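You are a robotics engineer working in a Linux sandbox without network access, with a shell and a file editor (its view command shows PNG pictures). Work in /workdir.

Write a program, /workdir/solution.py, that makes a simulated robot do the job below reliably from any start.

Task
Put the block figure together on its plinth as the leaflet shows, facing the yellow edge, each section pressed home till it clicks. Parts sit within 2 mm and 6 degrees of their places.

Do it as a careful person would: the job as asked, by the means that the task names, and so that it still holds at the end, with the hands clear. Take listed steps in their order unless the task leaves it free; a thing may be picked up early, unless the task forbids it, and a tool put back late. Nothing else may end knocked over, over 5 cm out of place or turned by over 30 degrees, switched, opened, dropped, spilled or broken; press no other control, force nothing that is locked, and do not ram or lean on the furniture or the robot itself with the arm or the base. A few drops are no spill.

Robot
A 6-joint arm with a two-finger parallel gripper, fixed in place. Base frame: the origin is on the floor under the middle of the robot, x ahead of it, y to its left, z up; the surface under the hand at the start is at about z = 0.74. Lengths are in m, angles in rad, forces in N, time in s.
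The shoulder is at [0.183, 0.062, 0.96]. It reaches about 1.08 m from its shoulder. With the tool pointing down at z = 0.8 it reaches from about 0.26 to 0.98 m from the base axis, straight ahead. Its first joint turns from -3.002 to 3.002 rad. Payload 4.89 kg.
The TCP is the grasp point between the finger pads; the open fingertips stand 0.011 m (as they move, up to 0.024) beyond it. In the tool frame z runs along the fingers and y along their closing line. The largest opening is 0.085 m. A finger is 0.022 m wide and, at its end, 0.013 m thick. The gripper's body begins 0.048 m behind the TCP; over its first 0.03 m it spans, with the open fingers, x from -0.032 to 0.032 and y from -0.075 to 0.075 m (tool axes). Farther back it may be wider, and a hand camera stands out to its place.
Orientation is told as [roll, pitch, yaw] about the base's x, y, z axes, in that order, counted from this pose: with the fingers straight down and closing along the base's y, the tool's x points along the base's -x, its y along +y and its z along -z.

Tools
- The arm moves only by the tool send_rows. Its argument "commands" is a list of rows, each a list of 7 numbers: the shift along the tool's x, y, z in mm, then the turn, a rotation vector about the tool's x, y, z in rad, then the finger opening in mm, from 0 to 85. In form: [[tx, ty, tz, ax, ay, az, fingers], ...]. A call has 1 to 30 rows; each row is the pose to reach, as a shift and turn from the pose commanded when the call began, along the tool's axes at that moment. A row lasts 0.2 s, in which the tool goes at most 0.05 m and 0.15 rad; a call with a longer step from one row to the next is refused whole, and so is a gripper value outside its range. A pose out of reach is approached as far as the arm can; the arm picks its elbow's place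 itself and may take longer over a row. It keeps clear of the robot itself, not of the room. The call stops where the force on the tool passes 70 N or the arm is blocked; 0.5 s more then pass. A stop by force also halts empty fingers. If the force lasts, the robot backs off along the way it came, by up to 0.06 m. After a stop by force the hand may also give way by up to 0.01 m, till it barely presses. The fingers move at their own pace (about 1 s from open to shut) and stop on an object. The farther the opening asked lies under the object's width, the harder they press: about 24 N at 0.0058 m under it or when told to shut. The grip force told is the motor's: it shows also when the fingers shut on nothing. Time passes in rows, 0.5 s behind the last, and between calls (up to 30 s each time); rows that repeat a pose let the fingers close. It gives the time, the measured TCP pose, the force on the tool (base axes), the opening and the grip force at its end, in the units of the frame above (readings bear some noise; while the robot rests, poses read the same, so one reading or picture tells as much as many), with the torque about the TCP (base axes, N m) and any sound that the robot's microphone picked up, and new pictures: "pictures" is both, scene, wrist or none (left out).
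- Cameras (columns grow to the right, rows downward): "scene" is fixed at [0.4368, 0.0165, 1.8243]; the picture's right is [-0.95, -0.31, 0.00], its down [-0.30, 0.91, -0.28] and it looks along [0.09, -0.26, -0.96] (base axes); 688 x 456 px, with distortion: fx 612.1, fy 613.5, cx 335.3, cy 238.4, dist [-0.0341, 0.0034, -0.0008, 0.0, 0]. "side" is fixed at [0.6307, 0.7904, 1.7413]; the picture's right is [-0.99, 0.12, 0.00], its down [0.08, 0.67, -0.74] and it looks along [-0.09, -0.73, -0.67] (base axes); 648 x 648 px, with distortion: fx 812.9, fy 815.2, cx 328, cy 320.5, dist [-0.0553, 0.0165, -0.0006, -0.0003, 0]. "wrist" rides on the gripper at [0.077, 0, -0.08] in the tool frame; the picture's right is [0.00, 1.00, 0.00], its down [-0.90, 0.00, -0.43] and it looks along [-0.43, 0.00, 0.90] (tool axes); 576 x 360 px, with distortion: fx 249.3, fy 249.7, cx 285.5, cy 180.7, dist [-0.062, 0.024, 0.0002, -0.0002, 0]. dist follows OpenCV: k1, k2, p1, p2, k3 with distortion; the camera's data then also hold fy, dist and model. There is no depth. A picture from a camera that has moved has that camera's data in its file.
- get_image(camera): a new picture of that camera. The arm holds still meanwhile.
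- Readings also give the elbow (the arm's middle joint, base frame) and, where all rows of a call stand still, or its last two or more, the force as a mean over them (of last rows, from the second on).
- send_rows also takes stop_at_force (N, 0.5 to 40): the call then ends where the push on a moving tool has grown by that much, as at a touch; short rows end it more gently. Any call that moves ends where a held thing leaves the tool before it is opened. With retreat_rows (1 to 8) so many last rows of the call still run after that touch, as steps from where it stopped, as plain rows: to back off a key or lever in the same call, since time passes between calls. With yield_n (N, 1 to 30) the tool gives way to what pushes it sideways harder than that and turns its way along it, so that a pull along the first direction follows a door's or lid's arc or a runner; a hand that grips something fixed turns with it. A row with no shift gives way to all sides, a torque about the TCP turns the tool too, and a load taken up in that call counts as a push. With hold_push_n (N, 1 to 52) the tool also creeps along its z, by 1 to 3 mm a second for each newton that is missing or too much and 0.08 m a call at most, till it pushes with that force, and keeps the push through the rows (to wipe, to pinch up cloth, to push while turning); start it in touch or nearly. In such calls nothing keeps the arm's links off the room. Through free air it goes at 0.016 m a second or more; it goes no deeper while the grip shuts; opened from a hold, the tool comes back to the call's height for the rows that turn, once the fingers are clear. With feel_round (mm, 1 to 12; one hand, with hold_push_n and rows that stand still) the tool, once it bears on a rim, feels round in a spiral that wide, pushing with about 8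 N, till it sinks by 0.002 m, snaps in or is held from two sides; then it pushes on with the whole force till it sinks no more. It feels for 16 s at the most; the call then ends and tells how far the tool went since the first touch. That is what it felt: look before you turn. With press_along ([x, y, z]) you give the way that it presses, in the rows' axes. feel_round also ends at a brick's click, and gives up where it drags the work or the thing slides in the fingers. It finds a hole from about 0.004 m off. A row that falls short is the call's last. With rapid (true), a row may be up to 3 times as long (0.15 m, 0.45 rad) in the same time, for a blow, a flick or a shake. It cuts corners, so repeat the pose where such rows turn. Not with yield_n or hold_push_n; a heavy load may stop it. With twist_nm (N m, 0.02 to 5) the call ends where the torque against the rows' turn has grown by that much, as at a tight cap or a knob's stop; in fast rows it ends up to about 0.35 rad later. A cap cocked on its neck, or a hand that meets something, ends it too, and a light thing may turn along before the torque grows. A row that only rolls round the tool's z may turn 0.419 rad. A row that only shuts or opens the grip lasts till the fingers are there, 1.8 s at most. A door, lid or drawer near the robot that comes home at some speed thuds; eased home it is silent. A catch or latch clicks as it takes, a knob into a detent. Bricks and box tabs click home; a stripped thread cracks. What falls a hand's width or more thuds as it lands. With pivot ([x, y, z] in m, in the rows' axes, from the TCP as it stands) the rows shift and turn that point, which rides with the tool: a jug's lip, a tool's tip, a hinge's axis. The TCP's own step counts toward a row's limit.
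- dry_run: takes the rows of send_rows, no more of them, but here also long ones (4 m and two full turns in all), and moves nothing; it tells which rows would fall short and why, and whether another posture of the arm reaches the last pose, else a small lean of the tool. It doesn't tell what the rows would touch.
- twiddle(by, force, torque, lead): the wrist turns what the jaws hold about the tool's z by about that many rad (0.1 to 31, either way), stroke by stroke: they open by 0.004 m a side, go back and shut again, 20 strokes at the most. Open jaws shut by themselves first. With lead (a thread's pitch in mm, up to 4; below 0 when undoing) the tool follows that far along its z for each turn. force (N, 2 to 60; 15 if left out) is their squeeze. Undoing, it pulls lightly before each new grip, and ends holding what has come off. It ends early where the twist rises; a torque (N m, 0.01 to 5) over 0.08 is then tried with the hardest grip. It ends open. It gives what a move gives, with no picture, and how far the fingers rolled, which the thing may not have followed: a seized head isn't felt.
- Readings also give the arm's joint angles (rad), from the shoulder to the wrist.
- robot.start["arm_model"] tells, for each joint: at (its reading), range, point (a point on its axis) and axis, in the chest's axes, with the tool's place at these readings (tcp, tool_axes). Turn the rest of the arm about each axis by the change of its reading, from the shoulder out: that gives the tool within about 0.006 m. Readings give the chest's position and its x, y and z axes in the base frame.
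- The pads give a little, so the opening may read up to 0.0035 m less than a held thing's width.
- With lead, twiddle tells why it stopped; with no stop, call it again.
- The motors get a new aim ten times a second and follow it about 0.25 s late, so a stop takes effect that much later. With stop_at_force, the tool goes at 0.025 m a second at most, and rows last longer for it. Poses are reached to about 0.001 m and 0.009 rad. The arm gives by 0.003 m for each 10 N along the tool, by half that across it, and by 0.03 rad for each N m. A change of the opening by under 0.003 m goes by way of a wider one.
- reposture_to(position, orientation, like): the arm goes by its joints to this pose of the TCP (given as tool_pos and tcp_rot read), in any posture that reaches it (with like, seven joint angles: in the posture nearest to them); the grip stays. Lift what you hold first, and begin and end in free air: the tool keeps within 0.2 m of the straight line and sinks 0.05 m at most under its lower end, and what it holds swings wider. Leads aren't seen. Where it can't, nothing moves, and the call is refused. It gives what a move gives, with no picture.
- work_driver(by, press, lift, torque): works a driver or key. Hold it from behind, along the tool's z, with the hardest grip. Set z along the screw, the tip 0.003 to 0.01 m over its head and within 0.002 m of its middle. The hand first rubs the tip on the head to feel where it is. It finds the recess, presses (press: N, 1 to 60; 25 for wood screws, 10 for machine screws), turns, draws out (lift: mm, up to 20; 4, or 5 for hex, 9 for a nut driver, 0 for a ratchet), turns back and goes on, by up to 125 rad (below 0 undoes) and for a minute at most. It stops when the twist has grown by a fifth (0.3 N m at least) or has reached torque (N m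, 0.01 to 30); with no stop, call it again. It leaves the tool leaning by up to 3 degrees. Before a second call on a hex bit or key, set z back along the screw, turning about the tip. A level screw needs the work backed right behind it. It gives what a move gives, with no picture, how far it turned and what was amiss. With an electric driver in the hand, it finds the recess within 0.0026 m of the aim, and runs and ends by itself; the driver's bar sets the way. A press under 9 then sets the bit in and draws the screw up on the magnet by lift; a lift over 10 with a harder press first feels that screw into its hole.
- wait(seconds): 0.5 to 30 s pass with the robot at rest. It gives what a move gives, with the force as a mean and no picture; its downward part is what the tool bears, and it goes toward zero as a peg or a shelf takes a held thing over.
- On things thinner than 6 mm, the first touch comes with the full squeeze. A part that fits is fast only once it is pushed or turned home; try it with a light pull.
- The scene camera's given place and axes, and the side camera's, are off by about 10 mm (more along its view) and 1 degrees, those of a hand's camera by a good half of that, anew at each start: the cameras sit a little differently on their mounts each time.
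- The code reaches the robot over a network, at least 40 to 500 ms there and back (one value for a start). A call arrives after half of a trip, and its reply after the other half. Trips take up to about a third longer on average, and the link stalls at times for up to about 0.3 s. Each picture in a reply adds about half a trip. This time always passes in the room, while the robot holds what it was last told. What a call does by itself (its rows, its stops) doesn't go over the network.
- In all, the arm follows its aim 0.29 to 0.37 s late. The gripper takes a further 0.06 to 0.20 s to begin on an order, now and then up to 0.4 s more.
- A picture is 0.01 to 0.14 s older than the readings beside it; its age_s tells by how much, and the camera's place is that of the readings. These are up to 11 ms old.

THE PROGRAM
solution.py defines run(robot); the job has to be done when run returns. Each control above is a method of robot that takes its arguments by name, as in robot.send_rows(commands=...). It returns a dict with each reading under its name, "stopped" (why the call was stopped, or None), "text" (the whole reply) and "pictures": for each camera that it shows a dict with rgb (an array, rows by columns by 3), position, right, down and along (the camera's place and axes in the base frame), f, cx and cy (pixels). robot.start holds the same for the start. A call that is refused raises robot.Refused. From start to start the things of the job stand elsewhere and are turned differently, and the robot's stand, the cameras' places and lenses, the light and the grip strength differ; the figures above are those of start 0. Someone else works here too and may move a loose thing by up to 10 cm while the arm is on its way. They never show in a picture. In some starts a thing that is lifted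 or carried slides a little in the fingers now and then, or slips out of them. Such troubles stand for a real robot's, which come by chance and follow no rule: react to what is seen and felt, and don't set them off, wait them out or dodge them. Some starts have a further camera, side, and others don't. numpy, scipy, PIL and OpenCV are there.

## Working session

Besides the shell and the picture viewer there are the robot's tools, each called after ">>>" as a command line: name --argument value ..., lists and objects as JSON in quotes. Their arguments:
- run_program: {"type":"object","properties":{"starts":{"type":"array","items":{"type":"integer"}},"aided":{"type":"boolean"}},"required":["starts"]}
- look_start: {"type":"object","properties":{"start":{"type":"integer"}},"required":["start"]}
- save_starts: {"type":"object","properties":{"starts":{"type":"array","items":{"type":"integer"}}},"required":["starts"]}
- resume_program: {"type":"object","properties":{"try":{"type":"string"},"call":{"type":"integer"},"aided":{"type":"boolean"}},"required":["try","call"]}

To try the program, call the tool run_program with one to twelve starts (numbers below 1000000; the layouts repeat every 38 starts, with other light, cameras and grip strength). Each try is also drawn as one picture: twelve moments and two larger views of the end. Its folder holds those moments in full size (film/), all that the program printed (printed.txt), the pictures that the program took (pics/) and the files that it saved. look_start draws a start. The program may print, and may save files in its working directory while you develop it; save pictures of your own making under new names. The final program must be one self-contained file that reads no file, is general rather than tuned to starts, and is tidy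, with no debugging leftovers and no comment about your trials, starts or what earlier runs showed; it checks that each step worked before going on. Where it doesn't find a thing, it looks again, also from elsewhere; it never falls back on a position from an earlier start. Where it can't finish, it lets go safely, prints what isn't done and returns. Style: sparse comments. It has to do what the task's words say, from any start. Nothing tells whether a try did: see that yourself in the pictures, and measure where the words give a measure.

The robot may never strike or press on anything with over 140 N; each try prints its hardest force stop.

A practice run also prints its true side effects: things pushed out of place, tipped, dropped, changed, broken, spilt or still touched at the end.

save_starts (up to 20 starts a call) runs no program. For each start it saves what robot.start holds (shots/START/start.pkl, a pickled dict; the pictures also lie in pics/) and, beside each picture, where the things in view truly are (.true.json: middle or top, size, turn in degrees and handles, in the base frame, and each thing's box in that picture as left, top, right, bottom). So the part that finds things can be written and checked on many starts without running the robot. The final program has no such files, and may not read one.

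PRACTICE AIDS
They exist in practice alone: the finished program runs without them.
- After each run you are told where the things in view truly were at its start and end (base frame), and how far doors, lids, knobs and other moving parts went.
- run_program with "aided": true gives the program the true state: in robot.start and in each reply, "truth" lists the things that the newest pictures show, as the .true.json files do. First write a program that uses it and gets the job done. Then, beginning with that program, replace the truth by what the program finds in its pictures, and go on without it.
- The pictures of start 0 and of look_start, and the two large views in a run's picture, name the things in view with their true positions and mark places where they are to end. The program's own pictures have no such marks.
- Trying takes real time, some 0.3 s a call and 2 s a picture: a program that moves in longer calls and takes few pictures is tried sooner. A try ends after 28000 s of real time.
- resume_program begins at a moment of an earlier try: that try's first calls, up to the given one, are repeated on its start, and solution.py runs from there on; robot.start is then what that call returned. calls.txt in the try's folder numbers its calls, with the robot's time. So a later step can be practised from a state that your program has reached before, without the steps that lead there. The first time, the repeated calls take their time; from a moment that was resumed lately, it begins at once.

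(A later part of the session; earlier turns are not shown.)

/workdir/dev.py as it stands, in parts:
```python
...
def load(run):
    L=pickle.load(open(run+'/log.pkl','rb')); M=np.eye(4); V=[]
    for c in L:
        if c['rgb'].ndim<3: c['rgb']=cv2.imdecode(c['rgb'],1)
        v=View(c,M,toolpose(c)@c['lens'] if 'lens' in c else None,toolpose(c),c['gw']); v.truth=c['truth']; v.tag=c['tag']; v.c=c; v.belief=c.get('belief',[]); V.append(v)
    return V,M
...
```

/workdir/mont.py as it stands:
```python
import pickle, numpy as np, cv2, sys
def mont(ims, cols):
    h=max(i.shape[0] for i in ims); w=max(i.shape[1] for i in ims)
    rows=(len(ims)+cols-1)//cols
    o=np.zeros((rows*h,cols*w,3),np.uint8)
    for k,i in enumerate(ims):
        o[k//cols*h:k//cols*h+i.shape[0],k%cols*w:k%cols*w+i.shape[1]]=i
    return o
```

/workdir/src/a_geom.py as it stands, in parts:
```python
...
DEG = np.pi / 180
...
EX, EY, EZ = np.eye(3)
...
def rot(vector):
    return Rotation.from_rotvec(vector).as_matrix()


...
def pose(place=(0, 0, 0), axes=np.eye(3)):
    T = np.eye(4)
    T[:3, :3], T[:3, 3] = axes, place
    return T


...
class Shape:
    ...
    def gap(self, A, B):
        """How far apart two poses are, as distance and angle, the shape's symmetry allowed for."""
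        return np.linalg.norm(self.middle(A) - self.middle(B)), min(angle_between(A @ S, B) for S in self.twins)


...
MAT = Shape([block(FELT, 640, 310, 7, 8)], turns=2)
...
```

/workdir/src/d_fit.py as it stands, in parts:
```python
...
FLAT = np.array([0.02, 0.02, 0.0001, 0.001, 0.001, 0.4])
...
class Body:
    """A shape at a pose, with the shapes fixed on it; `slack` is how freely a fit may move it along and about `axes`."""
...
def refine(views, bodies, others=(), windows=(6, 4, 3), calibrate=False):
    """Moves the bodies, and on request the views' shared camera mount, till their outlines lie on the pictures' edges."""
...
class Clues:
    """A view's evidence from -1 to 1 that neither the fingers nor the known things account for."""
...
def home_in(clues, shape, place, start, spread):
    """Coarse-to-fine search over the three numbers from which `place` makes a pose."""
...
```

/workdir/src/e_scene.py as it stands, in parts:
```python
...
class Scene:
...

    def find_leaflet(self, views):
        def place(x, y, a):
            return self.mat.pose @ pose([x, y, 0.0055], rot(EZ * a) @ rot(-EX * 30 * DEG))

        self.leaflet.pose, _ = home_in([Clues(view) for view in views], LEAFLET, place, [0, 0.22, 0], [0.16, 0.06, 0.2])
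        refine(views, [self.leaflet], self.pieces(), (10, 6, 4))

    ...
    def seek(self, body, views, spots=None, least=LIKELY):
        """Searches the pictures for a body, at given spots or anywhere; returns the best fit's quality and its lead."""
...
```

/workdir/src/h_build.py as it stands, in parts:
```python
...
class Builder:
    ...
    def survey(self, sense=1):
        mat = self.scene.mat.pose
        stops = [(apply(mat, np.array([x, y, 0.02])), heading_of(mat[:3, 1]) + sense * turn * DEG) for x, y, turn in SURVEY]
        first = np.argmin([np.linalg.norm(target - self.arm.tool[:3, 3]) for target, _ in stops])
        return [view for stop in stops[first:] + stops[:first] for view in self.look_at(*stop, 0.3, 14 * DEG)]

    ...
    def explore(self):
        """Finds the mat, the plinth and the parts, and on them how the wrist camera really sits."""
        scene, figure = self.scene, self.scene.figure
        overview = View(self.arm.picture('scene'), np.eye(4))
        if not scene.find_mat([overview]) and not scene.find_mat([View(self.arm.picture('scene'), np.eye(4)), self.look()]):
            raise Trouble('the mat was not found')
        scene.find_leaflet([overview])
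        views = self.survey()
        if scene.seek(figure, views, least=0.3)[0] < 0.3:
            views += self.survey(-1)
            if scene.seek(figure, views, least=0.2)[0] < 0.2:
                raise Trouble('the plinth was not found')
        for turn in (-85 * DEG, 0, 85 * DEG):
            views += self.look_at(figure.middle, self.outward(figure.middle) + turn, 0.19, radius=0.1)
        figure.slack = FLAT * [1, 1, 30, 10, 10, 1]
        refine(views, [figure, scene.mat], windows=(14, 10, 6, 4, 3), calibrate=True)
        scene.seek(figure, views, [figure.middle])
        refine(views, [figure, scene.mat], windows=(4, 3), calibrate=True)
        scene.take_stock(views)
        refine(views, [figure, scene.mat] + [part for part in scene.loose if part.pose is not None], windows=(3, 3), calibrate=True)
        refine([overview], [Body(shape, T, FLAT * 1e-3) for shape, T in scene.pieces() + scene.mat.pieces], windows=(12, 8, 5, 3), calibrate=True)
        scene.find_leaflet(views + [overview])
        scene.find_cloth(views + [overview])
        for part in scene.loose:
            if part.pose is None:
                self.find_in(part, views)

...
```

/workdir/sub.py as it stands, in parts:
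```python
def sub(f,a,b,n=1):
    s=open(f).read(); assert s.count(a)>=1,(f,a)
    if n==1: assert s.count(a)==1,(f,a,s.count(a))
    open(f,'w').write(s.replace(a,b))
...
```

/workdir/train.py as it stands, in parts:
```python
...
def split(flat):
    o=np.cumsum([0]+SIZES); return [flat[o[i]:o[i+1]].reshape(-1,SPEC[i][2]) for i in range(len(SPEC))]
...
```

```bash
cd /workdir && export OPENBLAS_NUM_THREADS=1 MALLOC_TRIM_THRESHOLD_=1000000000 MALLOC_MMAP_THRESHOLD_=33554432 MALLOC_TOP_PAD_=67108864
grep -n "^MAT\|^LEAFLET" -A3 src/a_geom.py
cat > t6.py <<'E'
from dev import *
for run in sys.argv[1:]:
    run=glob.glob('runs/*start'+run)[-1]
    V,M=load(run); s=int(run.split('start')[1]); _,mat,leaf=pickle.load(open(f'fits/scene{s%38}.pkl','rb'))
    W=[v for v in V if 'lens' in v.c and 'mat' in v.c][:8]
    m0=W[0].c['mat']; t=time.time()
    clues=[Clues(v) for v in W]
    m1,sc=home_in(clues,MAT,lambda x,y,a:m0@pose([x,y,0],rot(EZ*a)),[0,0,0],[0.08,0.05,0.08])
    t=time.time()-t
    f=lambda T:(round(MAT.gap(T,mat)[0]*1000),round(MAT.gap(T,mat)[1]/DEG,1))
    print(s,f(m0),f(m1),f(V[-1].c['mat']),round(sc,2),round(t,1),[v.tag for v in W][:2],flush=True)
E
python3 t6.py 102 87 86 101 141 142 143 144 149 151 155 156
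```

```text
256:MAT = Shape([block(FELT, 640, 310, 7, 8)], turns=2)
257:LEAFLET = Shape([block(PAPER, 420, 1, 0, 302)])
258-PLINTH = Shape([block(BASE, 128, 92, 0, 2.5), block(BASE, 139.4, 104.2, 2.5, 17.5), block(WHITE, 112, 80, 17.5, 24),
259-                peg(15, 15, 24, -24), peg(15, 15, 24, 24)], [block(YELLOW, 112, 8, 17.5, 24, y=-36)])
260-HIP = Shape([block(BLACK, 80, 32, 0, 18), block(BLACK, 64, 48, 0, 18), peg(31, 15, 18)],
102 (62, np.float64(0.8)) (9, np.float64(2.6)) (83, np.float64(0.0)) 1.59 3.5 ['look_at', 'look_at']Traceback (most recent call last):
  File "/workdir/t6.py", line 6, in <module>
    m0=W[0].c['mat']; t=time.time()
       ~^^^
IndexError: list index out of range
```

```bash
cd /workdir && export OPENBLAS_NUM_THREADS=1 MALLOC_TRIM_THRESHOLD_=1000000000 MALLOC_MMAP_THRESHOLD_=33554432 MALLOC_TOP_PAD_=67108864
cat > t6.py <<'E'
from dev import *
for run in sorted(glob.glob('runs/01[5-9]*')):
    if not os.path.exists(run+'/log.pkl'): continue
    V,M=load(run); s=int(run.split('start')[1]); _,mat,leaf=pickle.load(open(f'fits/scene{s%38}.pkl','rb'))
    W=[v for v in V if v.c['tag']=='look_at' and 'mat' in v.c][:8]
    if len(W)<8 or len(W[0].belief): pass
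    if not W: continue
    m0=W[0].c['mat']; t=time.time()
    clues=[Clues(v) for v in W]
    m1,sc=home_in(clues,MAT,lambda x,y,a:m0@pose([x,y,0],rot(EZ*a)),[0,0,0],[0.08,0.05,0.08])
    t=time.time()-t
    b=Body(MAT,m1,FLAT); refine(W,[b],windows=(14,10,6,4,3))
    f=lambda T:(round(MAT.gap(T,mat)[0]*1000),float(round(MAT.gap(T,mat)[1]/DEG,1)))
    print(s,f(m0),f(m1),f(b.pose),'was',f(V[-1].c['mat']),round(sc,2),round(t,1),flush=True)
E
python3 t6.py
```

```text
86 (18, 1.7) (9, 0.7) (2, 0.0) was (2, 0.1) 1.38 3.6
87 (31, 0.4) (5, 0.6) (9, 0.1) was (23, 0.0) 1.47 2.9
93 (19, 1.6) (6, 0.7) (4, 0.2) was (2, 0.1) 1.56 2.1
86 (13, 0.1) (4, 0.4) (3, 0.1) was (2, 0.1) 1.42 2.2
101 (17, 0.7) (11, 1.1) (2, 0.3) was (2, 0.8) 1.39 1.8
102 (62, 0.8) (9, 2.6) (3, 0.6) was (83, 0.0) 1.59 2.1
52 (16, 0.4) (4, 0.2) (9, 0.1) was (1, 0.0) 1.64 1.8
56 (17, 2.1) (12, 0.9) (4, 0.0) was (3, 0.1) 1.74 1.9
59 (3, 0.4) (12, 1.0) (1, 0.4) was (1, 0.2) 1.5 2.1
71 (21, 0.2) (6, 1.1) (8, 0.4) was (1, 0.1) 1.51 2.1
141 (17, 0.4) (6, 0.8) (4, 0.5) was (2, 0.2) 1.53 2.1
142 (32, 1.8) (7, 0.0) (3, 0.0) was (2, 0.1) 1.62 2.2
143 (22, 1.8) (9, 0.6) (4, 0.3) was (1, 0.1) 1.42 2.3
144 (14, 2.3) (8, 0.3) (5, 0.1) was (1, 0.1) 1.64 1.9
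149 (33, 0.7) (11, 0.2) (8, 0.3) was (2, 0.1) 1.62 2.0
151 (23, 0.3) (5, 0.3) (2, 0.1) was (1, 0.1) 1.66 2.2
155 (7, 0.7) (14, 0.7) (4, 0.0) was (1, 0.1) 1.65 2.2
156 (16, 0.1) (4, 1.1) (2, 0.4) was (2, 0.1) 1.65 2.7
```

```bash
cd /workdir && cat > e1.py <<'E'
from sub import *
sub('src/e_scene.py',"""    def find_leaflet(self, views):
""","""    def correct_mat(self, views):
        def place(x, y, a):
            return self.mat.pose @ pose([x, y, 0], rot(EZ * a))

        if views:
            self.mat.pose, _ = home_in([Clues(view) for view in views], MAT, place, [0, 0, 0], [0.08, 0.05, 0.08])

    def find_leaflet(self, views):
""")
sub('src/h_build.py',"""        views = self.survey()
        if scene.seek(figure, views, least=0.3)""","""        views = self.survey()
        scene.correct_mat(views)
        if scene.seek(figure, views, least=0.3)""")
E
python3 e1.py && cat src/f_arm.py src/g_plan.py && cat build.py
```

```text
# ---------------------------------------------------------------- the arm

class Trouble(Exception):
    """A step did not go as planned."""


class Arm:
    def __init__(self, robot):
        self.robot, self.state = robot, robot.start
        self.opening = 0.085
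        self.heard = ''
        model = robot.start['arm_model']
        base, shoulder, _, elbow, pitch, roll, _ = np.array(model['point'])
        side = np.array(model['axis'][1])
        self.base = base + robot.start['chest position']
        self.upper, self.fore = (np.linalg.norm(np.cross(link, side)) for link in (elbow - shoulder, pitch - elbow))
        self.offset, self.wrist_width = (roll - base) @ side, (roll - pitch) @ side
        self.wrist = abs((model['tcp'] - roll) @ model['axis'][5])
        self.hand = (model['tcp'] - roll) @ model['axis'][6]
        self.roll_limit = model['range'][6][1] - 0.08

    @property
    def tool(self):
        return pose(self.state['tool_pos'], Rotation.from_euler('xyz', self.state['tcp_rot']).as_matrix() @ TOOL_DOWN)

    @property
    def width(self):
        return self.state['gripper_width']

    def posture(self, T, loose=False):
        """First and last joint angle and the middles of the wrist's housings; None where the pose is out of reach."""
        along = T[:3, 2]
        centre = T[:3, 3] - self.hand * along - self.base
        if np.hypot(*centre[:2]) < 0.28:
            return None
        swing = np.arctan2(centre[1], centre[0]) - np.arcsin(self.offset / np.hypot(*centre[:2]))
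        side = np.array([-np.sin(swing), np.cos(swing), 0])
        back = unit(cross(side, along))
        roll = np.arctan2(cross(back, T[:3, 0]) @ along, back @ T[:3, 0])
        pitch = centre + self.wrist * back
        span = np.linalg.norm(cross(pitch, side))
        if span > (0.996 if loose else 0.988) * (self.upper + self.fore):
            return None
        if not loose and (span < 0.25 or abs(side @ along) > 0.9 or abs(roll) > self.roll_limit):
            return None
        end = pitch - self.wrist_width * side
        return swing, roll, self.base + [centre, pitch, (pitch + end) / 2, end]

    def reaches(self, *poses):
        return all(self.posture(T) is not None for T in poses)

    def _send(self, steps, **options):
        rows = [[*map(float, T[:3, 3] / MM), *map(float, rotvec(T)), float(self.opening / MM)] for T in steps]
        try:
            self.state = self.robot.send_rows(commands=rows, **options)
        except self.robot.Refused as refusal:
            raise Trouble(f'a move was refused ({refusal})') from refusal
        self.heard += str(self.state.get('heard') or '')
        return self.state['stopped']

    def follow(self, poses, **options):
        """Goes through the poses, one a row; returns why the arm stopped short, if it did."""
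        poses = list(poses)
        while poses:
            steps = [inv(self.tool) @ T for T in poses[:30]]
            steps = list(itertools.takewhile(lambda T: angle_between(T, np.eye(4)) < 2.6, steps))
            stopped = self._send(steps, **options)
            if stopped:
                return stopped
            del poses[:len(steps)]

    def line(self, goal, step=0.02, **options):
        start = self.tool
        count = int(max(np.linalg.norm(goal[:3, 3] - start[:3, 3]) / step, angle_between(start, goal) / 0.1)) + 1
        return self.follow([blend(start, goal, k / count) for k in range(1, count + 1)], **options)

    def align(self, goal):
        """Goes to a nearby pose and takes out what the arm falls short by."""
        for _ in range(3):
            error = inv(self.tool) @ goal
            if np.linalg.norm(error[:3, 3]) < 0.4 * MM and angle_between(self.tool, goal) < 0.006:
                return
            if self.line(goal, 0.005, stop_at_force=8):
                raise Trouble('the hand was stopped')
        if np.linalg.norm(goal[:3, 3] - self.tool[:3, 3]) > 3 * MM:
            raise Trouble('the arm falls short')

    def stay(self, rows=1, **options):
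        return self._send([np.eye(4)] * rows, **options)

    def grip(self, opening):
        self.opening = opening
        self.stay(2)

    def push(self, direction, force, **options):
        along = [float(a) for a in direction @ self.tool[:3, :3]]
        return self.stay(5, hold_push_n=force, press_along=along, **options)

    @property
    def clicked(self):
        return 'snap' in self.heard or 'click' in self.heard

    def picture(self, camera):
        self.stay(pictures=camera)
        return self.state['pictures'][camera]


# ---------------------------------------------------------------- planning

LENS = np.array([0.077, 0, -0.08])
HAND_BODY = np.array([[[-0.032, -0.075, -0.078], [0.032, 0.075, -0.048]], [[-0.041, -0.045, -0.2], [0.041, 0.045, -0.078]],
                      [[-0.056, -0.028, -0.14], [0, 0.028, -0.083]], [[0, -0.008, -0.125], [0.07, 0.008, -0.09]],
                      [[0.064, -0.017, -0.111], [0.102, 0.017, -0.074]]])
APPROACH = 0.055
SIDE_STEPS = np.array([[0, 0, 0]] + [rot(EZ * a) @ EX * d for d in (0.05, 0.09, 0.14) for a in np.arange(8) * 45 * DEG])
Hold = collections.namedtuple('Hold', 'pose width cost give', defaults=[2.5 * MM])


@functools.lru_cache(256)
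def hand_boxes(opening, closed):
    """The hand, with all the room that its fingers sweep between two openings, and the corners of all that."""
    fingers = np.array([finger_boxes(opening), finger_boxes(closed)])[:, [0, 1, 2, 3, 5, 6, 7, 8]]
    boxes = np.concatenate([np.stack([fingers[:, :, 0].min(0), fingers[:, :, 1].max(0)], 1), HAND_BODY])
    return boxes, np.concatenate([grid(*box.T) for box in boxes])


def slant(T):
    """How far the tool leans from straight down."""
    return np.pi - lean(T)


def backed(T, distance):
    return shifted(T, -distance * T[:3, 2])


@functools.lru_cache(None)
def holds(shape):
    """The ways to pinch a shape between two opposite sides, each as the tool's pose in the shape's frame."""
    found = []
    for a, b, c in ((1, 0, 2), (0, 1, 2), (2, 0, 1)):
        closing = np.eye(3)[a]
        cells = grid(*[[0] if k == a else np.arange(shape.low[k] + MM, shape.high[k], 2 * MM) for k in range(3)])
        within = ((cells.T[[b, c]] > shape.boxes[:, 0][:, [b, c], None]) & (cells.T[[b, c]] < shape.boxes[:, 1][:, [b, c], None])).all(1)
        low = np.where(within, shape.boxes[:, 0, a, None], 1).min(0)
        high = np.where(within, shape.boxes[:, 1, a, None], -1).max(0)
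        cells, low, high = cells[low < high], low[low < high], high[low < high]
        firm = shape.colour_at(cells + np.outer(high - MM, closing)) != PEG
        for pitch in np.arange(24) * 15 * DEG:
            along = rot(closing * pitch) @ -np.eye(3)[c]
            axes = np.c_[cross(closing, along), closing, along]
            u, v = cells @ axes[:, 0], cells @ along
            for offset in shape.centre @ axes[:, 0] + np.array([0, -4, 4, -9, 9, -16, 16, -26, 26]) * MM:
                first = v[np.abs(u - offset) < 0.034].min() - MM
                for tip in np.arange(min(v.max() - 3 * MM, first + 0.05), first + 6 * MM, -3 * MM):
                    swept = (np.abs(u - offset) < 0.0125) & (v < tip + 1.5 * MM)
                    if not swept.any():
                        continue
                    near, far = low[swept].min(), high[swept].max()
                    touch = firm & (np.abs(u - offset) < 0.011) & (v < tip) & (v > tip - 0.036) & (low < near + 1e-4) & (high > far - 1e-4)
                    area, width = touch.sum() * 4, far - near
                    if area < 70 or not 0.012 < width < 0.073:
                        continue
                    middle = cells[touch].mean(0)
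                    lever = abs(middle[b] - shape.centre[b] / 2)
                    cost = 200 / area + lever / 0.012 + abs(offset - middle @ axes[:, 0]) / 0.03 + (0.1, 0, 1.5)[a]
                    T = pose(axes @ [offset, (near + far) / 2, tip - tip_reach(width)], axes)
                    found += [Hold(T, width, cost), Hold(T @ pose(axes=rot(EZ * np.pi)), width, cost)]
    return sorted(found, key=lambda hold: hold.cost)


def rough_holds(part, outward):
    """Pinches that need not be square to the part, for one that stands too far off or too hemmed in for a proper hold."""
    found = []
    for turn, tilt in grid(np.arange(24) * 15 * DEG, np.array([0, 25, 37, 45, 53]) * DEG):
        axes = part.pose[:3, :3].T @ rot(EZ * (outward + turn)) @ rot(-EY * tilt) @ TOOL_DOWN
        points, mass = part.shape.skin @ axes, part.shape.mass @ axes
        for offset, depth in grid(mass[0] + np.array([0, -8, 8, -16, 16]) * MM, np.array([18, 26, 34, 42]) * MM):
            tip = points[np.abs(points[:, 0] - offset) < 0.034, 2].min() + depth
            swept = points[(np.abs(points[:, 0] - offset) < 0.0125) & (points[:, 2] < tip)]
            if len(swept) > 20:
                near, far = swept[swept[:, 1].argmin()], swept[swept[:, 1].argmax()]
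                width = far[1] - near[1]
                if 0.016 < width < 0.07 and min(near[2], far[2]) < tip - 6 * MM:
                    T = pose(axes @ [offset, (near[1] + far[1]) / 2, tip - tip_reach(width)], axes)
                    cost = (np.linalg.norm(T[:3, 3] - part.shape.mass) + abs(near[2] - far[2])) / 0.012 + 0.03 / depth
                    found += [Hold(T @ pose(axes=rot(EZ * a)), width, cost, width - 0.012) for a in (0, np.pi)]
    return found


class Room:
    """The obstacles of a scene as points, each with a radius; `held` is a shape with its pose in the hand."""

    def __init__(self, scene, arm, *but, held=None):
        self.scene, self.arm, self.held = scene, arm, held
        self.pieces = scene.pieces(*but)
        groups = [(apply(T, shape.skin), 0.0) for shape, T in self.pieces] + [(scene.cloth, 0.0)]
        x, y, z = MAT.high
        rim = np.r_[grid(np.arange(-x, x, 0.005), [-y, y], [z]), grid([-x, x], np.arange(-y, y, 0.005), [z])]
        groups.append((apply(scene.mat.pose, rim), 0.0))
        if scene.leaflet.pose is not None:
            sheet = grid(np.linspace(-0.21, 0.21, 43), [0], np.linspace(0, 0.302, 31))
            foot = sheet[sheet[:, 2] < 0.17] @ rot(-EX * 60 * DEG).T
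            groups += [(apply(scene.leaflet.pose, sheet), 5 * MM), (apply(scene.leaflet.pose, foot), 0.0)]
        self.points = np.concatenate([points for points, _ in groups])
        self.radii = np.concatenate([np.full(len(points), radius) for points, radius in groups])
        self.tree = cKDTree(self.points)

    def gap(self, T, boxes, limit):
        local = (self.points - T[:3, 3]) @ T[:3, :3]
        low, high = boxes[:, 0].min(0) - limit, boxes[:, 1].max(0) + limit
        near = np.flatnonzero(np.abs(local[:, 2] - (low[2] + high[2]) / 2) < (high[2] - low[2]) / 2)
        near = near[((local[near] > low) & (local[near] < high)).all(1)]
        return (box_distance(boxes, local[near]) - self.radii[near]).min(initial=limit)

    def height(self, T, points):
        world = apply(T, points)
        return (world[:, 2] - self.scene.ground(world, 2 * MM)).min()

    def clearance(self, T, opening, closed=None, limit=0.02):
        """The least gap between the obstacles and the hand, the wrist or what is held; -1 out of reach."""
        posture = self.arm.posture(T, loose=True)
        if posture is None:
            return -1.0
        housings = posture[2]
        x, y, _ = apply(inv(self.scene.mat.pose), housings).T
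        gap = min(self.tree.query(housings)[0].min(), housings[:, 2].min() - MAT_TOP, 0.64 - np.abs(x).max(), 0.45 - y.max()) - 0.075
        boxes, corners = hand_boxes(round(opening, 3), round(opening if closed is None else closed, 3))
        gap = min(gap, self.height(T, corners) + MM)
        if gap > 0:
            gap = min(gap, self.gap(T, boxes, limit))
        if gap > 0 and self.held is not None:
            gap = min(gap, self.gap(T @ self.held[1], self.held[0].boxes, limit))
        return gap

    def hidden(self, eye, points, pieces):
        return sum((entry(shape.boxes, apply(inv(T), eye), (points - eye) @ T[:3, :3])[0] < 0.85).sum() for shape, T in pieces)

    def access(self, T, width):
        """The cost of opening and shutting the fingers at a pose, with the best opening; the cost is infinite if they don't fit."""
        if not self.arm.reaches(T, backed(T, APPROACH)):
            return np.inf, 0.085
        best = (-1.0, 0.085)
        for play in (7 * MM, 4.5 * MM, 3 * MM):
            opening = min(width + 2 * play, 0.085)
            room = min(self.clearance(T, opening, width, limit=0.008), (opening - width) / 2)
            for distance in (0.015, 0.035, APPROACH):
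                if room > max(best[0], 0):
                    room = min(room, self.clearance(backed(T, distance), opening, limit=0.008))
            best = max(best, (room, opening))
            if room >= 4 * MM or room < -6 * MM:
                break
        if best[0] < 0.8 * MM:
            return np.inf, 0.085
        lens = apply(backed(T, 0.03), LENS)
        blind = min(self.hidden(lens, T[None, :3, 3], self.pieces), 1) + max(1 - self.tree.query(lens)[0] / 0.08, 0)
        return 4 * max(1 - best[0] / (5 * MM), 0) ** 2 + 0.02 * self.arm.posture(T)[1] ** 2 + 1.5 * blind, best[1]

    def placing(self, grasp, width, targets):
        """The cost, target and opening with which a held shape is best left at one of the targets."""
        best = (np.inf, None, None)
        for target in targets:
            T = target @ inv(grasp)
            if self.height(T, hand_boxes(round(width, 3), round(width, 3))[1]) < 0:
                break
            cost, opening = self.access(T, width)
            if cost < best[0]:
                best = (cost, target, opening)
            if cost < 0.06:
                break
        return best

    def best_hold(self, part, options, targets, pick_slant=62 * DEG, place_slant=62 * DEG):
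        """The cost, hold and opening with which a part is best taken to one of the targets, which all lean alike."""
        best = (np.inf, None, None)
        if not options or not targets:
            return best
        poses = np.array([hold.pose for hold in options])
        picks, places = (np.arccos(np.clip(-poses[:, :3, 2] @ T[2, :3], -1, 1)) for T in (part.pose, targets[0]))
        costs = np.array([hold.cost for hold in options]) + 1.2 * picks + 1.8 * places
        for failed in part.failed:
            costs += 1.5 * np.exp(-np.linalg.norm(poses[:, :3, 3] - failed[:3, 3], axis=1) / 0.01 - np.abs(poses - failed)[:, :3, :3].max((1, 2)) / 0.5)
        costs[(picks > pick_slant) | (places > place_slant)] = np.inf
        for k in np.argsort(costs):
            if costs[k] >= best[0] - 0.05:
                break
            cost, opening = self.access(part.pose @ poses[k], options[k].width)
            if costs[k] + cost < best[0]:
                cost += costs[k] + self.placing(inv(poses[k]), options[k].width, targets)[0]
                if cost < best[0]:
                    best = (cost, options[k], opening)
        return best

    def free_poses(self, shape, turn, near):
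        """Poses for a shape on the roomiest parts of the mat; one that lies there can be got at from its top."""
        cells = apply(self.scene.mat.pose, grid(np.arange(-0.3, 0.3, 0.01), np.arange(-0.14, 0.14, 0.01), [MAT.high[2]]))
        cells = cells[self.scene.mat_margin(cells) > shape.radius + 5 * MM]
        space = self.floor_plan.query(cells[:, :2])[0] - shape.radius
        reach = np.linalg.norm((cells - self.arm.base)[:, :2], axis=1)
        score = np.minimum(space, 0.06) - 0.05 * np.linalg.norm(cells - near, axis=1) - 0.12 * np.abs(reach - 0.56)
        found = []
        for _ in range(3):
            spot = cells[score.argmax()]
            score[np.linalg.norm(cells - spot, axis=1) < 0.07] = -np.inf
            for a in np.arange(12) * 30 * DEG:
                T = shape.standing(rot(EZ * a) @ turn, spot, MAT_TOP)
                again = pose(spot + 0.025 * EZ, rot(EZ * heading_of(T[:3, 2])) @ rot(EY * 55 * DEG) @ TOOL_DOWN)
                if self.gap(T, shape.boxes, 0.02) > 6 * MM and (lean(T) < 1 or self.arm.reaches(again) and self.clearance(again, 0.06) > 0):
                    found.append(T)
        return found

    def floor_plan(self):
        return cKDTree(self.points[self.points[:, 2] > MAT_TOP + 2 * MM, :2])

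    def between(self, A, B, step, turn):
        """Poses along a straight line that turn the way the last joint can."""
        tilts = [pose(axes=turn_onto(-EZ, T[:3, 2])) for T in (A, B)]
        yaws = [np.arctan2(*(inv(tilt) @ T)[1::-1, 0]) for tilt, T in zip(tilts, (A, B))]
        (swing_a, roll_a, _), (swing_b, roll_b, _) = self.arm.posture(A, loose=True), self.arm.posture(B, loose=True)
        wanted = swing_b - swing_a - (roll_b - roll_a)
        spin = wanted + wrap(yaws[1] - yaws[0] - wanted)
        count = int(max(np.linalg.norm(B[:3, 3] - A[:3, 3]) / step, (abs(spin) + angle_between(*tilts)) / turn)) + 1
        return [pose(A[:3, 3] + s * (B[:3, 3] - A[:3, 3]), blend(*tilts, s)[:3, :3] @ rot(EZ * spin * s) @ (inv(tilts[0]) @ A)[:3, :3])
                for s in np.arange(1, count + 1) / count]

    def at_level(self, T, level):
        """The pose brought to a level, and drawn in as far as the reach demands; None if that is not enough."""
        inward = unit((self.arm.base - T[:3, 3]) * [1, 1, 0])
        moved = (shifted(T, EZ * (level - T[2, 3]) + inward * pull) for pull in np.arange(0, 0.2, 0.02))
        return next((T for T in moved if self.arm.posture(T, loose=True) is not None), None)

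    def route(self, start, goal, margin, *openings):
        """The corners of a short clear way, or None. A load is carried low, and over the mat."""
        ends = (start, goal)
        gaps = [self.clearance(T, *openings) for T in ends]
        if min(gaps) == -1:
            return None
        corners = hand_boxes(round(openings[0], 3), round(openings[-1], 3))[1]
        if self.held is not None:
            corners = np.r_[corners, apply(self.held[1], self.held[0].corners)]
        floors = [self.height(T, corners) for T in ends]

        def fits(T, floor):
            away = [np.linalg.norm(T[:3, 3] - end[:3, 3]) for end in ends]
            need = min(margin, *(min(0.6 * gap, gap - MM) + 0.1 * d for gap, d in zip(gaps, away)))
            floor = min(floor, *(f - 9 * MM + 0.4 * d for f, d in zip(floors, away)))
            return self.height(T, corners) >= floor and self.clearance(T, *openings) >= need

        def clear(A, B, floor=0.014):
            if B is None or self.arm.posture(B, loose=True) is None:
                return False
            poses = self.between(A, B, 0.02, 0.15)
            return all(fits(poses[k], floor) for k in sorted(range(len(poses)), key=lambda k: (len(poses) - 1 - k) % 4))

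        @functools.lru_cache(None)
        def beside(end, step):
            T = shifted(ends[end], SIDE_STEPS[step])
            over_mat = self.held is None or self.scene.mat_margin(T[:3, 3]) > 0.02
            return T if step == 0 or over_mat and clear(ends[end], T) else None

        @functools.lru_cache(None)
        def porch(end, step, level):
            T = beside(end, step)
            corner = None if T is None else self.at_level(T, level)
            return [ends[end], T, corner] if T is not None and clear(T, corner) else None

        def rate(z):
            return 1 + (0 if self.held is None else 20) * np.maximum(z - MAT_TOP - 0.04, 0)

        steps = np.arange(len(SIDE_STEPS))
        options = grid(steps, steps, [start[2, 3], goal[2, 3], *np.arange(0.79, max(start[2, 3], goal[2, 3], 1.1) + 0.06, 0.02)])
        levels, sides = options[:, 2], [SIDE_STEPS[options[:, end].astype(int)] for end in (0, 1)]
        costs = np.linalg.norm((start[:3, 3] + sides[0] - goal[:3, 3] - sides[1])[:, :2], axis=1) * rate(levels)
        for T, side, detour in zip(ends, sides, (1.0, 1.0 if self.held is None else 0.05)):
            costs += np.linalg.norm(side, axis=1) * rate(T[2, 3]) + detour * side.any(1) + np.abs(levels - T[2, 3]) * rate((levels + T[2, 3]) / 2)
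        options = options[np.argsort(costs, kind='stable')]
        for lowest in (0, max(start[2, 3], goal[2, 3]), levels.max()):
            ways = ((porch(0, int(i), level), porch(1, int(j), level)) for i, j, level in options if level >= lowest)
            for out, back in itertools.islice(filter(all, ways), 300):
                if clear(out[-1], back[-1], 0.06 if self.held is None else 0.028):
                    way = out + back[::-1]
                    return [B for A, B in zip([None] + way, way) if A is None or not np.allclose(A, B, atol=1e-4)]
        return None

    def viewpoints(self, target, heading, distance, tilt, radius):
        """Tool poses from which the camera sees a target past the load, those nearest to the wanted line of sight first."""
        options = grid(np.arange(-11, 13) * 15 * DEG, np.array([0, -12, 12, 24]) * DEG, [1, 1.2, 1.5, 1.9])
        pieces = [(shape, T) for shape, T in self.pieces + self.scene.leaflet.pieces if np.linalg.norm(shape.middle(T) - target) > radius]
        for turn, extra, farther in options[np.argsort(np.abs(options - [0, 0, 1]) @ [1.0, 1.5, 1.2])]:
            face = rot(EZ * (heading + turn))
            eye = target + face @ rot(-EY * (tilt + extra)) @ (EZ + (0 if self.held is None else 0.5) * EY) * distance * farther
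            axes = face @ rot(-EY * (tilt + extra - (19 if self.held is None else 5) * DEG)) @ TOOL_DOWN
            T = pose(eye - axes @ LENS, axes)
            marks = target + min(0.6 * radius, 0.03) * np.array([EX, -EX, EY, -EY, 0 * EZ])
            if self.arm.reaches(T) and self.hidden(eye, marks, pieces) <= 1 and self.clearance(T, 0.085) >= 0.018:
                yield T
import glob,sys
s=''.join(open(f).read() for f in sorted(glob.glob('/workdir/src/[a-w]_*.py')))+open('/workdir/src/x_weights.py').read()
if len(sys.argv)>1: s+=open('/workdir/shim.py').read()
for f in sys.argv[2:]: s+=open(f).read()
open('/workdir/solution.py','w').write(s); compile(s,'solution.py','exec'); print(len(s))
```

```bash
cd /workdir && cat src/a_geom.py src/c_net.py; head -c 600 src/x_weights.py; echo; tail -c 300 src/x_weights.py
```

```text
"""Builds the block figure on its plinth, section by section, guided by the wrist camera."""
import base64
import collections
import contextlib
import functools
import itertools
import zlib

import cv2
import numpy as np
from scipy import ndimage
from scipy.spatial import ConvexHull, cKDTree
from scipy.spatial.transform import Rotation

MM = 0.001
DEG = np.pi / 180
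TABLE = 0.74
EX, EY, EZ = np.eye(3)
TOOL_DOWN = np.diag([-1.0, 1.0, -1.0])


# ---------------------------------------------------------------- poses

def rot(vector):
    return Rotation.from_rotvec(vector).as_matrix()


def rotvec(matrix):
    return Rotation.from_matrix(matrix[:3, :3]).as_rotvec()


def pose(place=(0, 0, 0), axes=np.eye(3)):
    T = np.eye(4)
    T[:3, :3], T[:3, 3] = axes, place
    return T


def inv(T):
    return pose(-T[:3, :3].T @ T[:3, 3], T[:3, :3].T)


def apply(T, points):
    return points @ T[:3, :3].T + T[:3, 3]


def shifted(T, by):
    return pose(T[:3, 3] + by, T[:3, :3])


def unit(v):
    return v / np.maximum(np.linalg.norm(v, axis=-1, keepdims=True), 1e-12)


def cross(a, b):
    return np.array([a[1] * b[2] - a[2] * b[1], a[2] * b[0] - a[0] * b[2], a[0] * b[1] - a[1] * b[0]])


def wrap(angle):
    return (angle + np.pi) % (2 * np.pi) - np.pi


def heading_of(way):
    return np.arctan2(way[1], way[0])


def angle_between(A, B):
    return np.arccos(np.clip((np.trace(A[:3, :3].T @ B[:3, :3]) - 1) / 2, -1, 1))


def lean(T):
    return np.arccos(np.clip(T[2, 2], -1, 1))


def blend(A, B, s):
    turn = rot(rotvec(inv(A) @ B) * s)
    return pose(A[:3, 3] + s * (B[:3, 3] - A[:3, 3]), A[:3, :3] @ turn)


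def grid(*axes):
    return np.stack(np.meshgrid(*axes, indexing='ij'), -1).reshape(-1, len(axes))


def turn_onto(a, b):
    """The least rotation that takes one unit vector to another."""
    axis = cross(a, b)
    return rot((unit(axis) if axis @ axis > 1e-12 else EX) * np.arccos(np.clip(a @ b, -1, 1)))


def entry(boxes, origin, rays):
    """Distance along each ray to the first of the boxes (inf if none), and the axis of the face it meets."""
    step = np.moveaxis(1 / np.where(np.abs(rays) < 1e-9, 1e-9, rays), -1, 0).copy()
    best, axis = np.full(rays.shape[:-1], np.inf), np.zeros(rays.shape[:-1], int)
    for box in boxes:
        ends = [[(side[k] - origin[..., k]) * step[k] for side in box] for k in range(3)]
        near, far = [np.minimum(*e) for e in ends], [np.maximum(*e) for e in ends]
        t = np.maximum(np.maximum(near[0], near[1]), near[2])
        hit = (t < np.minimum(np.minimum(far[0], far[1]), np.minimum(far[2], best))) & (t > 0)
        best, axis = np.where(hit, t, best), np.where(hit, np.where(t == near[0], 0, 1 + (t != near[1])), axis)
    return best, axis


def box_distance(boxes, points):
    """Distance from each point to the nearest of the boxes, below 0 inside."""
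    out = np.abs(points[:, None] - boxes.mean(1)) - (boxes[:, 1] - boxes[:, 0]) / 2
    return (np.sqrt(np.sum(np.maximum(out, 0) ** 2, -1)) + np.minimum(out.max(-1), 0)).min(1)


# ---------------------------------------------------------------- the kit

OTHER, BLACK, YELLOW, RED, WHITE, PEG, BASE, FELT, PAPER, CLOTH = range(10)
FACES = np.array([1, 3, 3, 3, 3, 2, 2, 1, 1, 1])
FIRST = np.cumsum(FACES) - FACES
COLOUR = np.repeat(np.arange(len(FACES)), FACES)
PEG_HEIGHT = 9.6


def face_class(colour, axis, sign):
    """Pixel class of a face: its colour and, for the bricks, whether it is a top, a side or an underside."""
    return FIRST[colour] + np.minimum(np.where(axis == 2, 1 - sign, 1).astype(int), FACES[colour] - 1)


def block(colour, width, depth, z0, z1, x=0, y=0):
    return colour, np.array([[x - width / 2, y - depth / 2, z0], [x + width / 2, y + depth / 2, z1]]) * MM


def pair(colour, width, depth, z0, z1, x, y=0):
    return [block(colour, width, depth, z0, z1, s * x, y) for s in (-1, 1)]


def peg(width, depth, z, x=0):
    return block(PEG, width, depth, z, z + PEG_HEIGHT, x)


class Shape:
    """A section made of blocks: x to the right, y to its back, z up from the middle of its socket."""

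    def __init__(self, solids, paint=(), turns=1):
        self.boxes = np.array([box for _, box in solids])
        self.low, self.high = self.boxes[:, 0].min(0), self.boxes[:, 1].max(0)
        self.centre = (self.low + self.high) / 2
        self.radius = np.linalg.norm(self.high - self.low) / 2
        self.corners = np.concatenate([grid(*box.T) for box in self.boxes])
        self.twins = [pose(axes=rot(EZ * 2 * np.pi * k / turns)) for k in range(turns)]
        blocks = [*solids, *paint]
        self.cuts = [np.unique(np.round([box[:, k] for _, box in blocks], 6)) for k in range(3)]
        self.cells = np.full([len(c) + 1 for c in self.cuts], -1)
        for colour, box in blocks:
            self.cells[tuple(slice(*np.searchsorted(c, box[:, k] + 1e-5)) for k, c in enumerate(self.cuts))] = colour
        self._sample()

    def colour_at(self, points):
        return self.cells[tuple(np.searchsorted(c, points[..., k]) for k, c in enumerate(self.cuts))]

    def _sample(self):
        """Spreads points over the faces, and along the lines where a face or its colour ends."""
        faces, edges = [], []
        spacing = np.clip(self.radius / 6, 4 * MM, 8 * MM) if self.radius < 0.1 else 0.025
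        for cell in np.argwhere(self.cells >= 0):
            colour = self.cells[tuple(cell)]
            low, high = np.array([c[i - 1:i + 1] for c, i in zip(self.cuts, cell)]).T

            def spread(fixed, pitch):
                counts = [1 if k in fixed else max(1, round((high[k] - low[k]) / pitch)) for k in range(3)]
                return grid(*[[(high if fixed[k] > 0 else low)[k]] if k in fixed
                              else low[k] + (high[k] - low[k]) * (np.arange(n) + 0.5) / n for k, n in enumerate(counts)])

            for axis, sign in itertools.product(range(3), (-1, 1)):
                normal = sign * np.eye(3, dtype=int)[axis]
                if self.cells[tuple(cell + normal)] >= 0:
                    continue
                kind = face_class(colour, axis, sign)
                points = spread({axis: sign}, spacing)
                area = np.prod(np.delete(high - low, axis)) / len(points)
                faces += [[*p, *normal, area, kind] for p in points]
                for across, side in itertools.product(set(range(3)) - {axis}, (-1, 1)):
                    out = side * np.eye(3, dtype=int)[across]
                    if self.cells[tuple(cell + out)] != colour or self.cells[tuple(cell + out + normal)] >= 0:
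                        if high[3 - axis - across] - low[3 - axis - across] > 1.5 * MM:
                            edges += [[*p, *normal, *out, kind] for p in spread({axis: sign, across: side}, spacing / 1.6)]
        faces, edges = np.array(faces), np.array(edges)
        self.points, self.normals, self.areas, self.kinds = faces[:, :3], faces[:, 3:6], faces[:, 6], faces[:, 7].astype(int)
        self.edge_points, self.edge_normals, self.edge_outward = edges[:, :3], edges[:, 3:6], edges[:, 6:9]
        self.edge_kinds = edges[:, 9].astype(int)

    def cast(self, origin, rays):
        """Distance and pixel class where rays, in the shape's frame, meet it."""
        distance, axis = entry(self.boxes, origin, rays)
        hit = np.isfinite(distance)
        kinds = np.zeros(distance.shape, int)
        d, axis = rays[hit], axis[hit]
        sign = -np.sign(d[np.arange(len(d)), axis])
        colour = self.colour_at(origin + d * distance[hit, None] - np.eye(3)[axis] * sign[:, None] * 2e-5)
        kinds[hit] = np.where(colour >= 0, face_class(colour, axis, sign), 0)
        return np.where(kinds > 0, distance, np.inf), kinds

    def skin(self):
        return np.unique(np.round(np.concatenate([self.points, self.edge_points, self.corners]), 5), axis=0)

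    def mass(self):
        inside = grid(*[np.arange(a + MM, b, 2 * MM) for a, b in zip(self.low, self.high)])
        return inside[self.colour_at(inside) >= 0].mean(0)

    def rests(self):
        """The turns in which the shape can lie on a table, the upright one first."""
        planes = ConvexHull(self.corners).equations
        found = [-EZ]
        for *down, offset in planes:
            down = np.array(down)
            foot = self.mass - down * (self.mass @ down + offset)
            known = any((S[:3, :3] @ down) @ other > 0.99 for other in found for S in self.twins)
            if not known and (planes[:, :3] @ foot + planes[:, 3]).max() < 1e-5:
                found.append(down)
        return sorted((turn_onto(down, -EZ) for down in found), key=lambda R: -R[2, 2])

    def releases(self):
        """The turns in which the shape can be let go, the best first, each with the lean that it then comes to rest in."""
        def rights_itself(axis, angle):
            heights = [((self.mass - self.corners) @ rot(axis * a * DEG)[2]).max() for a in range(0, angle + 15, 2)]
            return np.all(np.diff(heights) > 0)

        tipped = [rot(axis * angle * DEG) for angle in (18, 32, 45) for axis in (EX, -EX, EY, -EY) if rights_itself(axis, angle)]
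        lying = {tuple((R @ S[:3, :3])[2].round(2)): R @ S[:3, :3] for R in self.rests[1:] for S in self.twins}
        return [(R, 0.0) for R in [np.eye(3), *tipped]] + [(R, lean(R)) for R in lying.values()]

    def standing(self, turn, place, level):
        """The pose with this turn that has the shape's middle over a place and its lowest point at a level."""
        origin = -turn @ self.centre + [*place[:2], 0]
        return pose([*origin[:2], level - (self.corners @ turn[2]).min()], turn)

    def middle(self, T):
        return apply(T, self.centre)

    def gap(self, A, B):
        """How far apart two poses are, as distance and angle, the shape's symmetry allowed for."""
        return np.linalg.norm(self.middle(A) - self.middle(B)), min(angle_between(A @ S, B) for S in self.twins)


def leg(colour):
    return Shape([block(colour, 32, 48, 0, 12, y=-8), block(BLACK, 32, 32, 12, 36), peg(15, 15, 36)],
                 [block(colour, 32, 32, 12, 18)])


def arm(colour, side):
    return Shape([block(BLACK, 32, 32, 0, 18), block(colour, 32, 32, 18, 42, 8 * side), peg(15, 7, 42, 8 * side)],
                 [block(BLACK, 32, 32, 18, 24, 8 * side)])


def hand(colour):
    return Shape([block(colour, 32, 24, 0, 18), *pair(colour, 8, 24, 18, 30, 12)], turns=2)


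MAT = Shape([block(FELT, 640, 310, 7, 8)], turns=2)
LEAFLET = Shape([block(PAPER, 420, 1, 0, 302)])
PLINTH = Shape([block(BASE, 128, 92, 0, 2.5), block(BASE, 139.4, 104.2, 2.5, 17.5), block(WHITE, 112, 80, 17.5, 24),
                peg(15, 15, 24, -24), peg(15, 15, 24, 24)], [block(YELLOW, 112, 8, 17.5, 24, y=-36)])
HIP = Shape([block(BLACK, 80, 32, 0, 18), block(BLACK, 64, 48, 0, 18), peg(31, 15, 18)],
            [block(YELLOW, 16, 8, 6, 18, y=-20)])
BELLY = Shape([block(YELLOW, 80, 32, 0, 18), block(YELLOW, 64, 48, 0, 18), peg(47, 15, 18)],
              [*pair(BLACK, 16, 8, 6, 12, 16, -20), *pair(BLACK, 16, 8, 6, 12, 16, 20)], turns=2)
CHEST = Shape([block(BLACK, 160, 32, 0, 24), block(BLACK, 64, 48, 0, 24), *(peg(15, 15, 24, x) for x in (-64, 0, 64))],
              pair(YELLOW, 16, 8, 12, 24, 16, -20))
NECK = Shape([block(YELLOW, 48, 32, 0, 18), peg(31, 15, 18)], turns=2)
SNOUT = Shape([block(BLACK, 64, 32, 0, 18), block(BLACK, 48, 48, 0, 18), block(WHITE, 32, 16, 0, 18, y=-24), peg(47, 15, 18)],
              [block(BLACK, 16, 8, 12, 18, y=-28)])
BROW = Shape([block(BLACK, 80, 32, 0, 24), block(BLACK, 96, 32, 12, 24), block(BLACK, 64, 48, 0, 24),
              peg(15, 15, 24), peg(7, 7, 24, -36), peg(7, 7, 24, 36)],
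             pair(YELLOW, 16, 8, 6, 18, 16, -20))
CROWN = Shape([block(YELLOW, 32, 32, 0, 18), *pair(YELLOW, 8, 8, 18, 24, 12, -12), *pair(YELLOW, 8, 8, 18, 24, 12, 12)], turns=4)
EAR = Shape([block(BLACK, 24, 24, 0, 24)], [block(YELLOW, 24, 8, 12, 24), block(YELLOW, 8, 24, 12, 24)], turns=4)


@functools.lru_cache(None)
def network():
    numbers = np.frombuffer(zlib.decompress(base64.b85decode(WEIGHTS)), np.int8).astype(np.float32)
    ends = np.cumsum([rows * columns for rows, columns, _ in LAYERS])
    return [part.reshape(rows, columns) * np.float32(step) for part, (rows, columns, step) in zip(np.split(numbers, ends), LAYERS)]


def convolve(x, layer):
    height, width, depth = x.shape
    if len(layer) > depth + 1:
        x = np.lib.stride_tricks.sliding_window_view(np.pad(x, ((1, 1), (1, 1), (0, 0))), (3, 3, depth))
    return (x.reshape(height * width, -1) @ layer[:-1] + layer[-1]).reshape(height, width, -1)


def classify(rgb):
    """Chance of each pixel class, at half the picture's size, from a small U-shaped network."""
    height, width = rgb.shape[:2]
    x = np.sqrt(np.pad(rgb, ((0, -height % 16), (0, -width % 16), (0, 0)), 'edge') / np.float32(255)) * 4 - np.float32(2.6)
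    layers, levels = iter(network()), []
    for _ in range(4):
        x = np.concatenate([x[i::2, j::2] for i in (0, 1) for j in (0, 1)], -1)
        for _ in range(2):
            x = np.maximum(convolve(x, next(layers)), 0)
        levels.append(x)
    for level in levels[-2::-1]:
        x = np.maximum(convolve(x.repeat(2, 0).repeat(2, 1) + level, next(layers)), 0)
    x = convolve(x, next(layers))[:height // 2, :width // 2]
    x = np.exp(x - x.max(-1, keepdims=True))
    return x / x.sum(-1, keepdims=True)


# ---------------------------------------------------------------- the pixel classifier: rows, columns and step of each layer

LAYERS = [(109, 24, 0.0124), (217, 24, 0.019), (97, 48, 0.0171), (433, 48, 0.0181), (193, 64, 0.0154),
          (577, 64, 0.0197), (257, 64, 0.0144), (577, 64, 0.0164), (577, 48, 0.0126), (433, 24, 0.022),
          (217, 24, 0.0226), (25, 20, 0.0933)]
WEIGHTS = (
    'cmV|AXRmhamKbP_aHl!v6V_U9*n6K;KBuZ2x*fm`21`gFwZ!K}`~dzMzktsz5E36i1a})~8QbMhb<WxGeOG$Iob!%j46dvA*?UMd0+3?t>+Q4g<mY='
    'HCe!2Rv2`ddM*Xxs4sEUhgLBJElLw3J%;(GS8S}Sv1TKFJfp8N${JfQK(LPW(Ev8;Jsw{Q5N@;Entz7
@2As#+V'
    '%YM{ORS>r%xX~efs$6`QyvWr{_;kPfu?i9v<F2y*XblPfrgIPv^&NKW+PI-}i0b_Vf92Irl!Ux7!+XjycA0zh7@-jNkv^kH3HS<M%(j`~LU8`{N(~_'
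    '`|zD{P5$4ckh4v@ZraI?|=O8;r)jXAKtzH@ZtL(-@W_s$M^5vy?gh=_us$!!}mY@@WUAQW6t9~##s0Jm}4Bbhtv6CKR=w#kEhGy`Eq%DczF01|KxA}'
    '`mg`Vzxz-B=CA(4|KKnG_HX{?um1Vp{L}v*X?9d}'
)
```

```bash
cd /workdir && python3 build.py && cp solution.py cand_020.py
```

```text
232074
```

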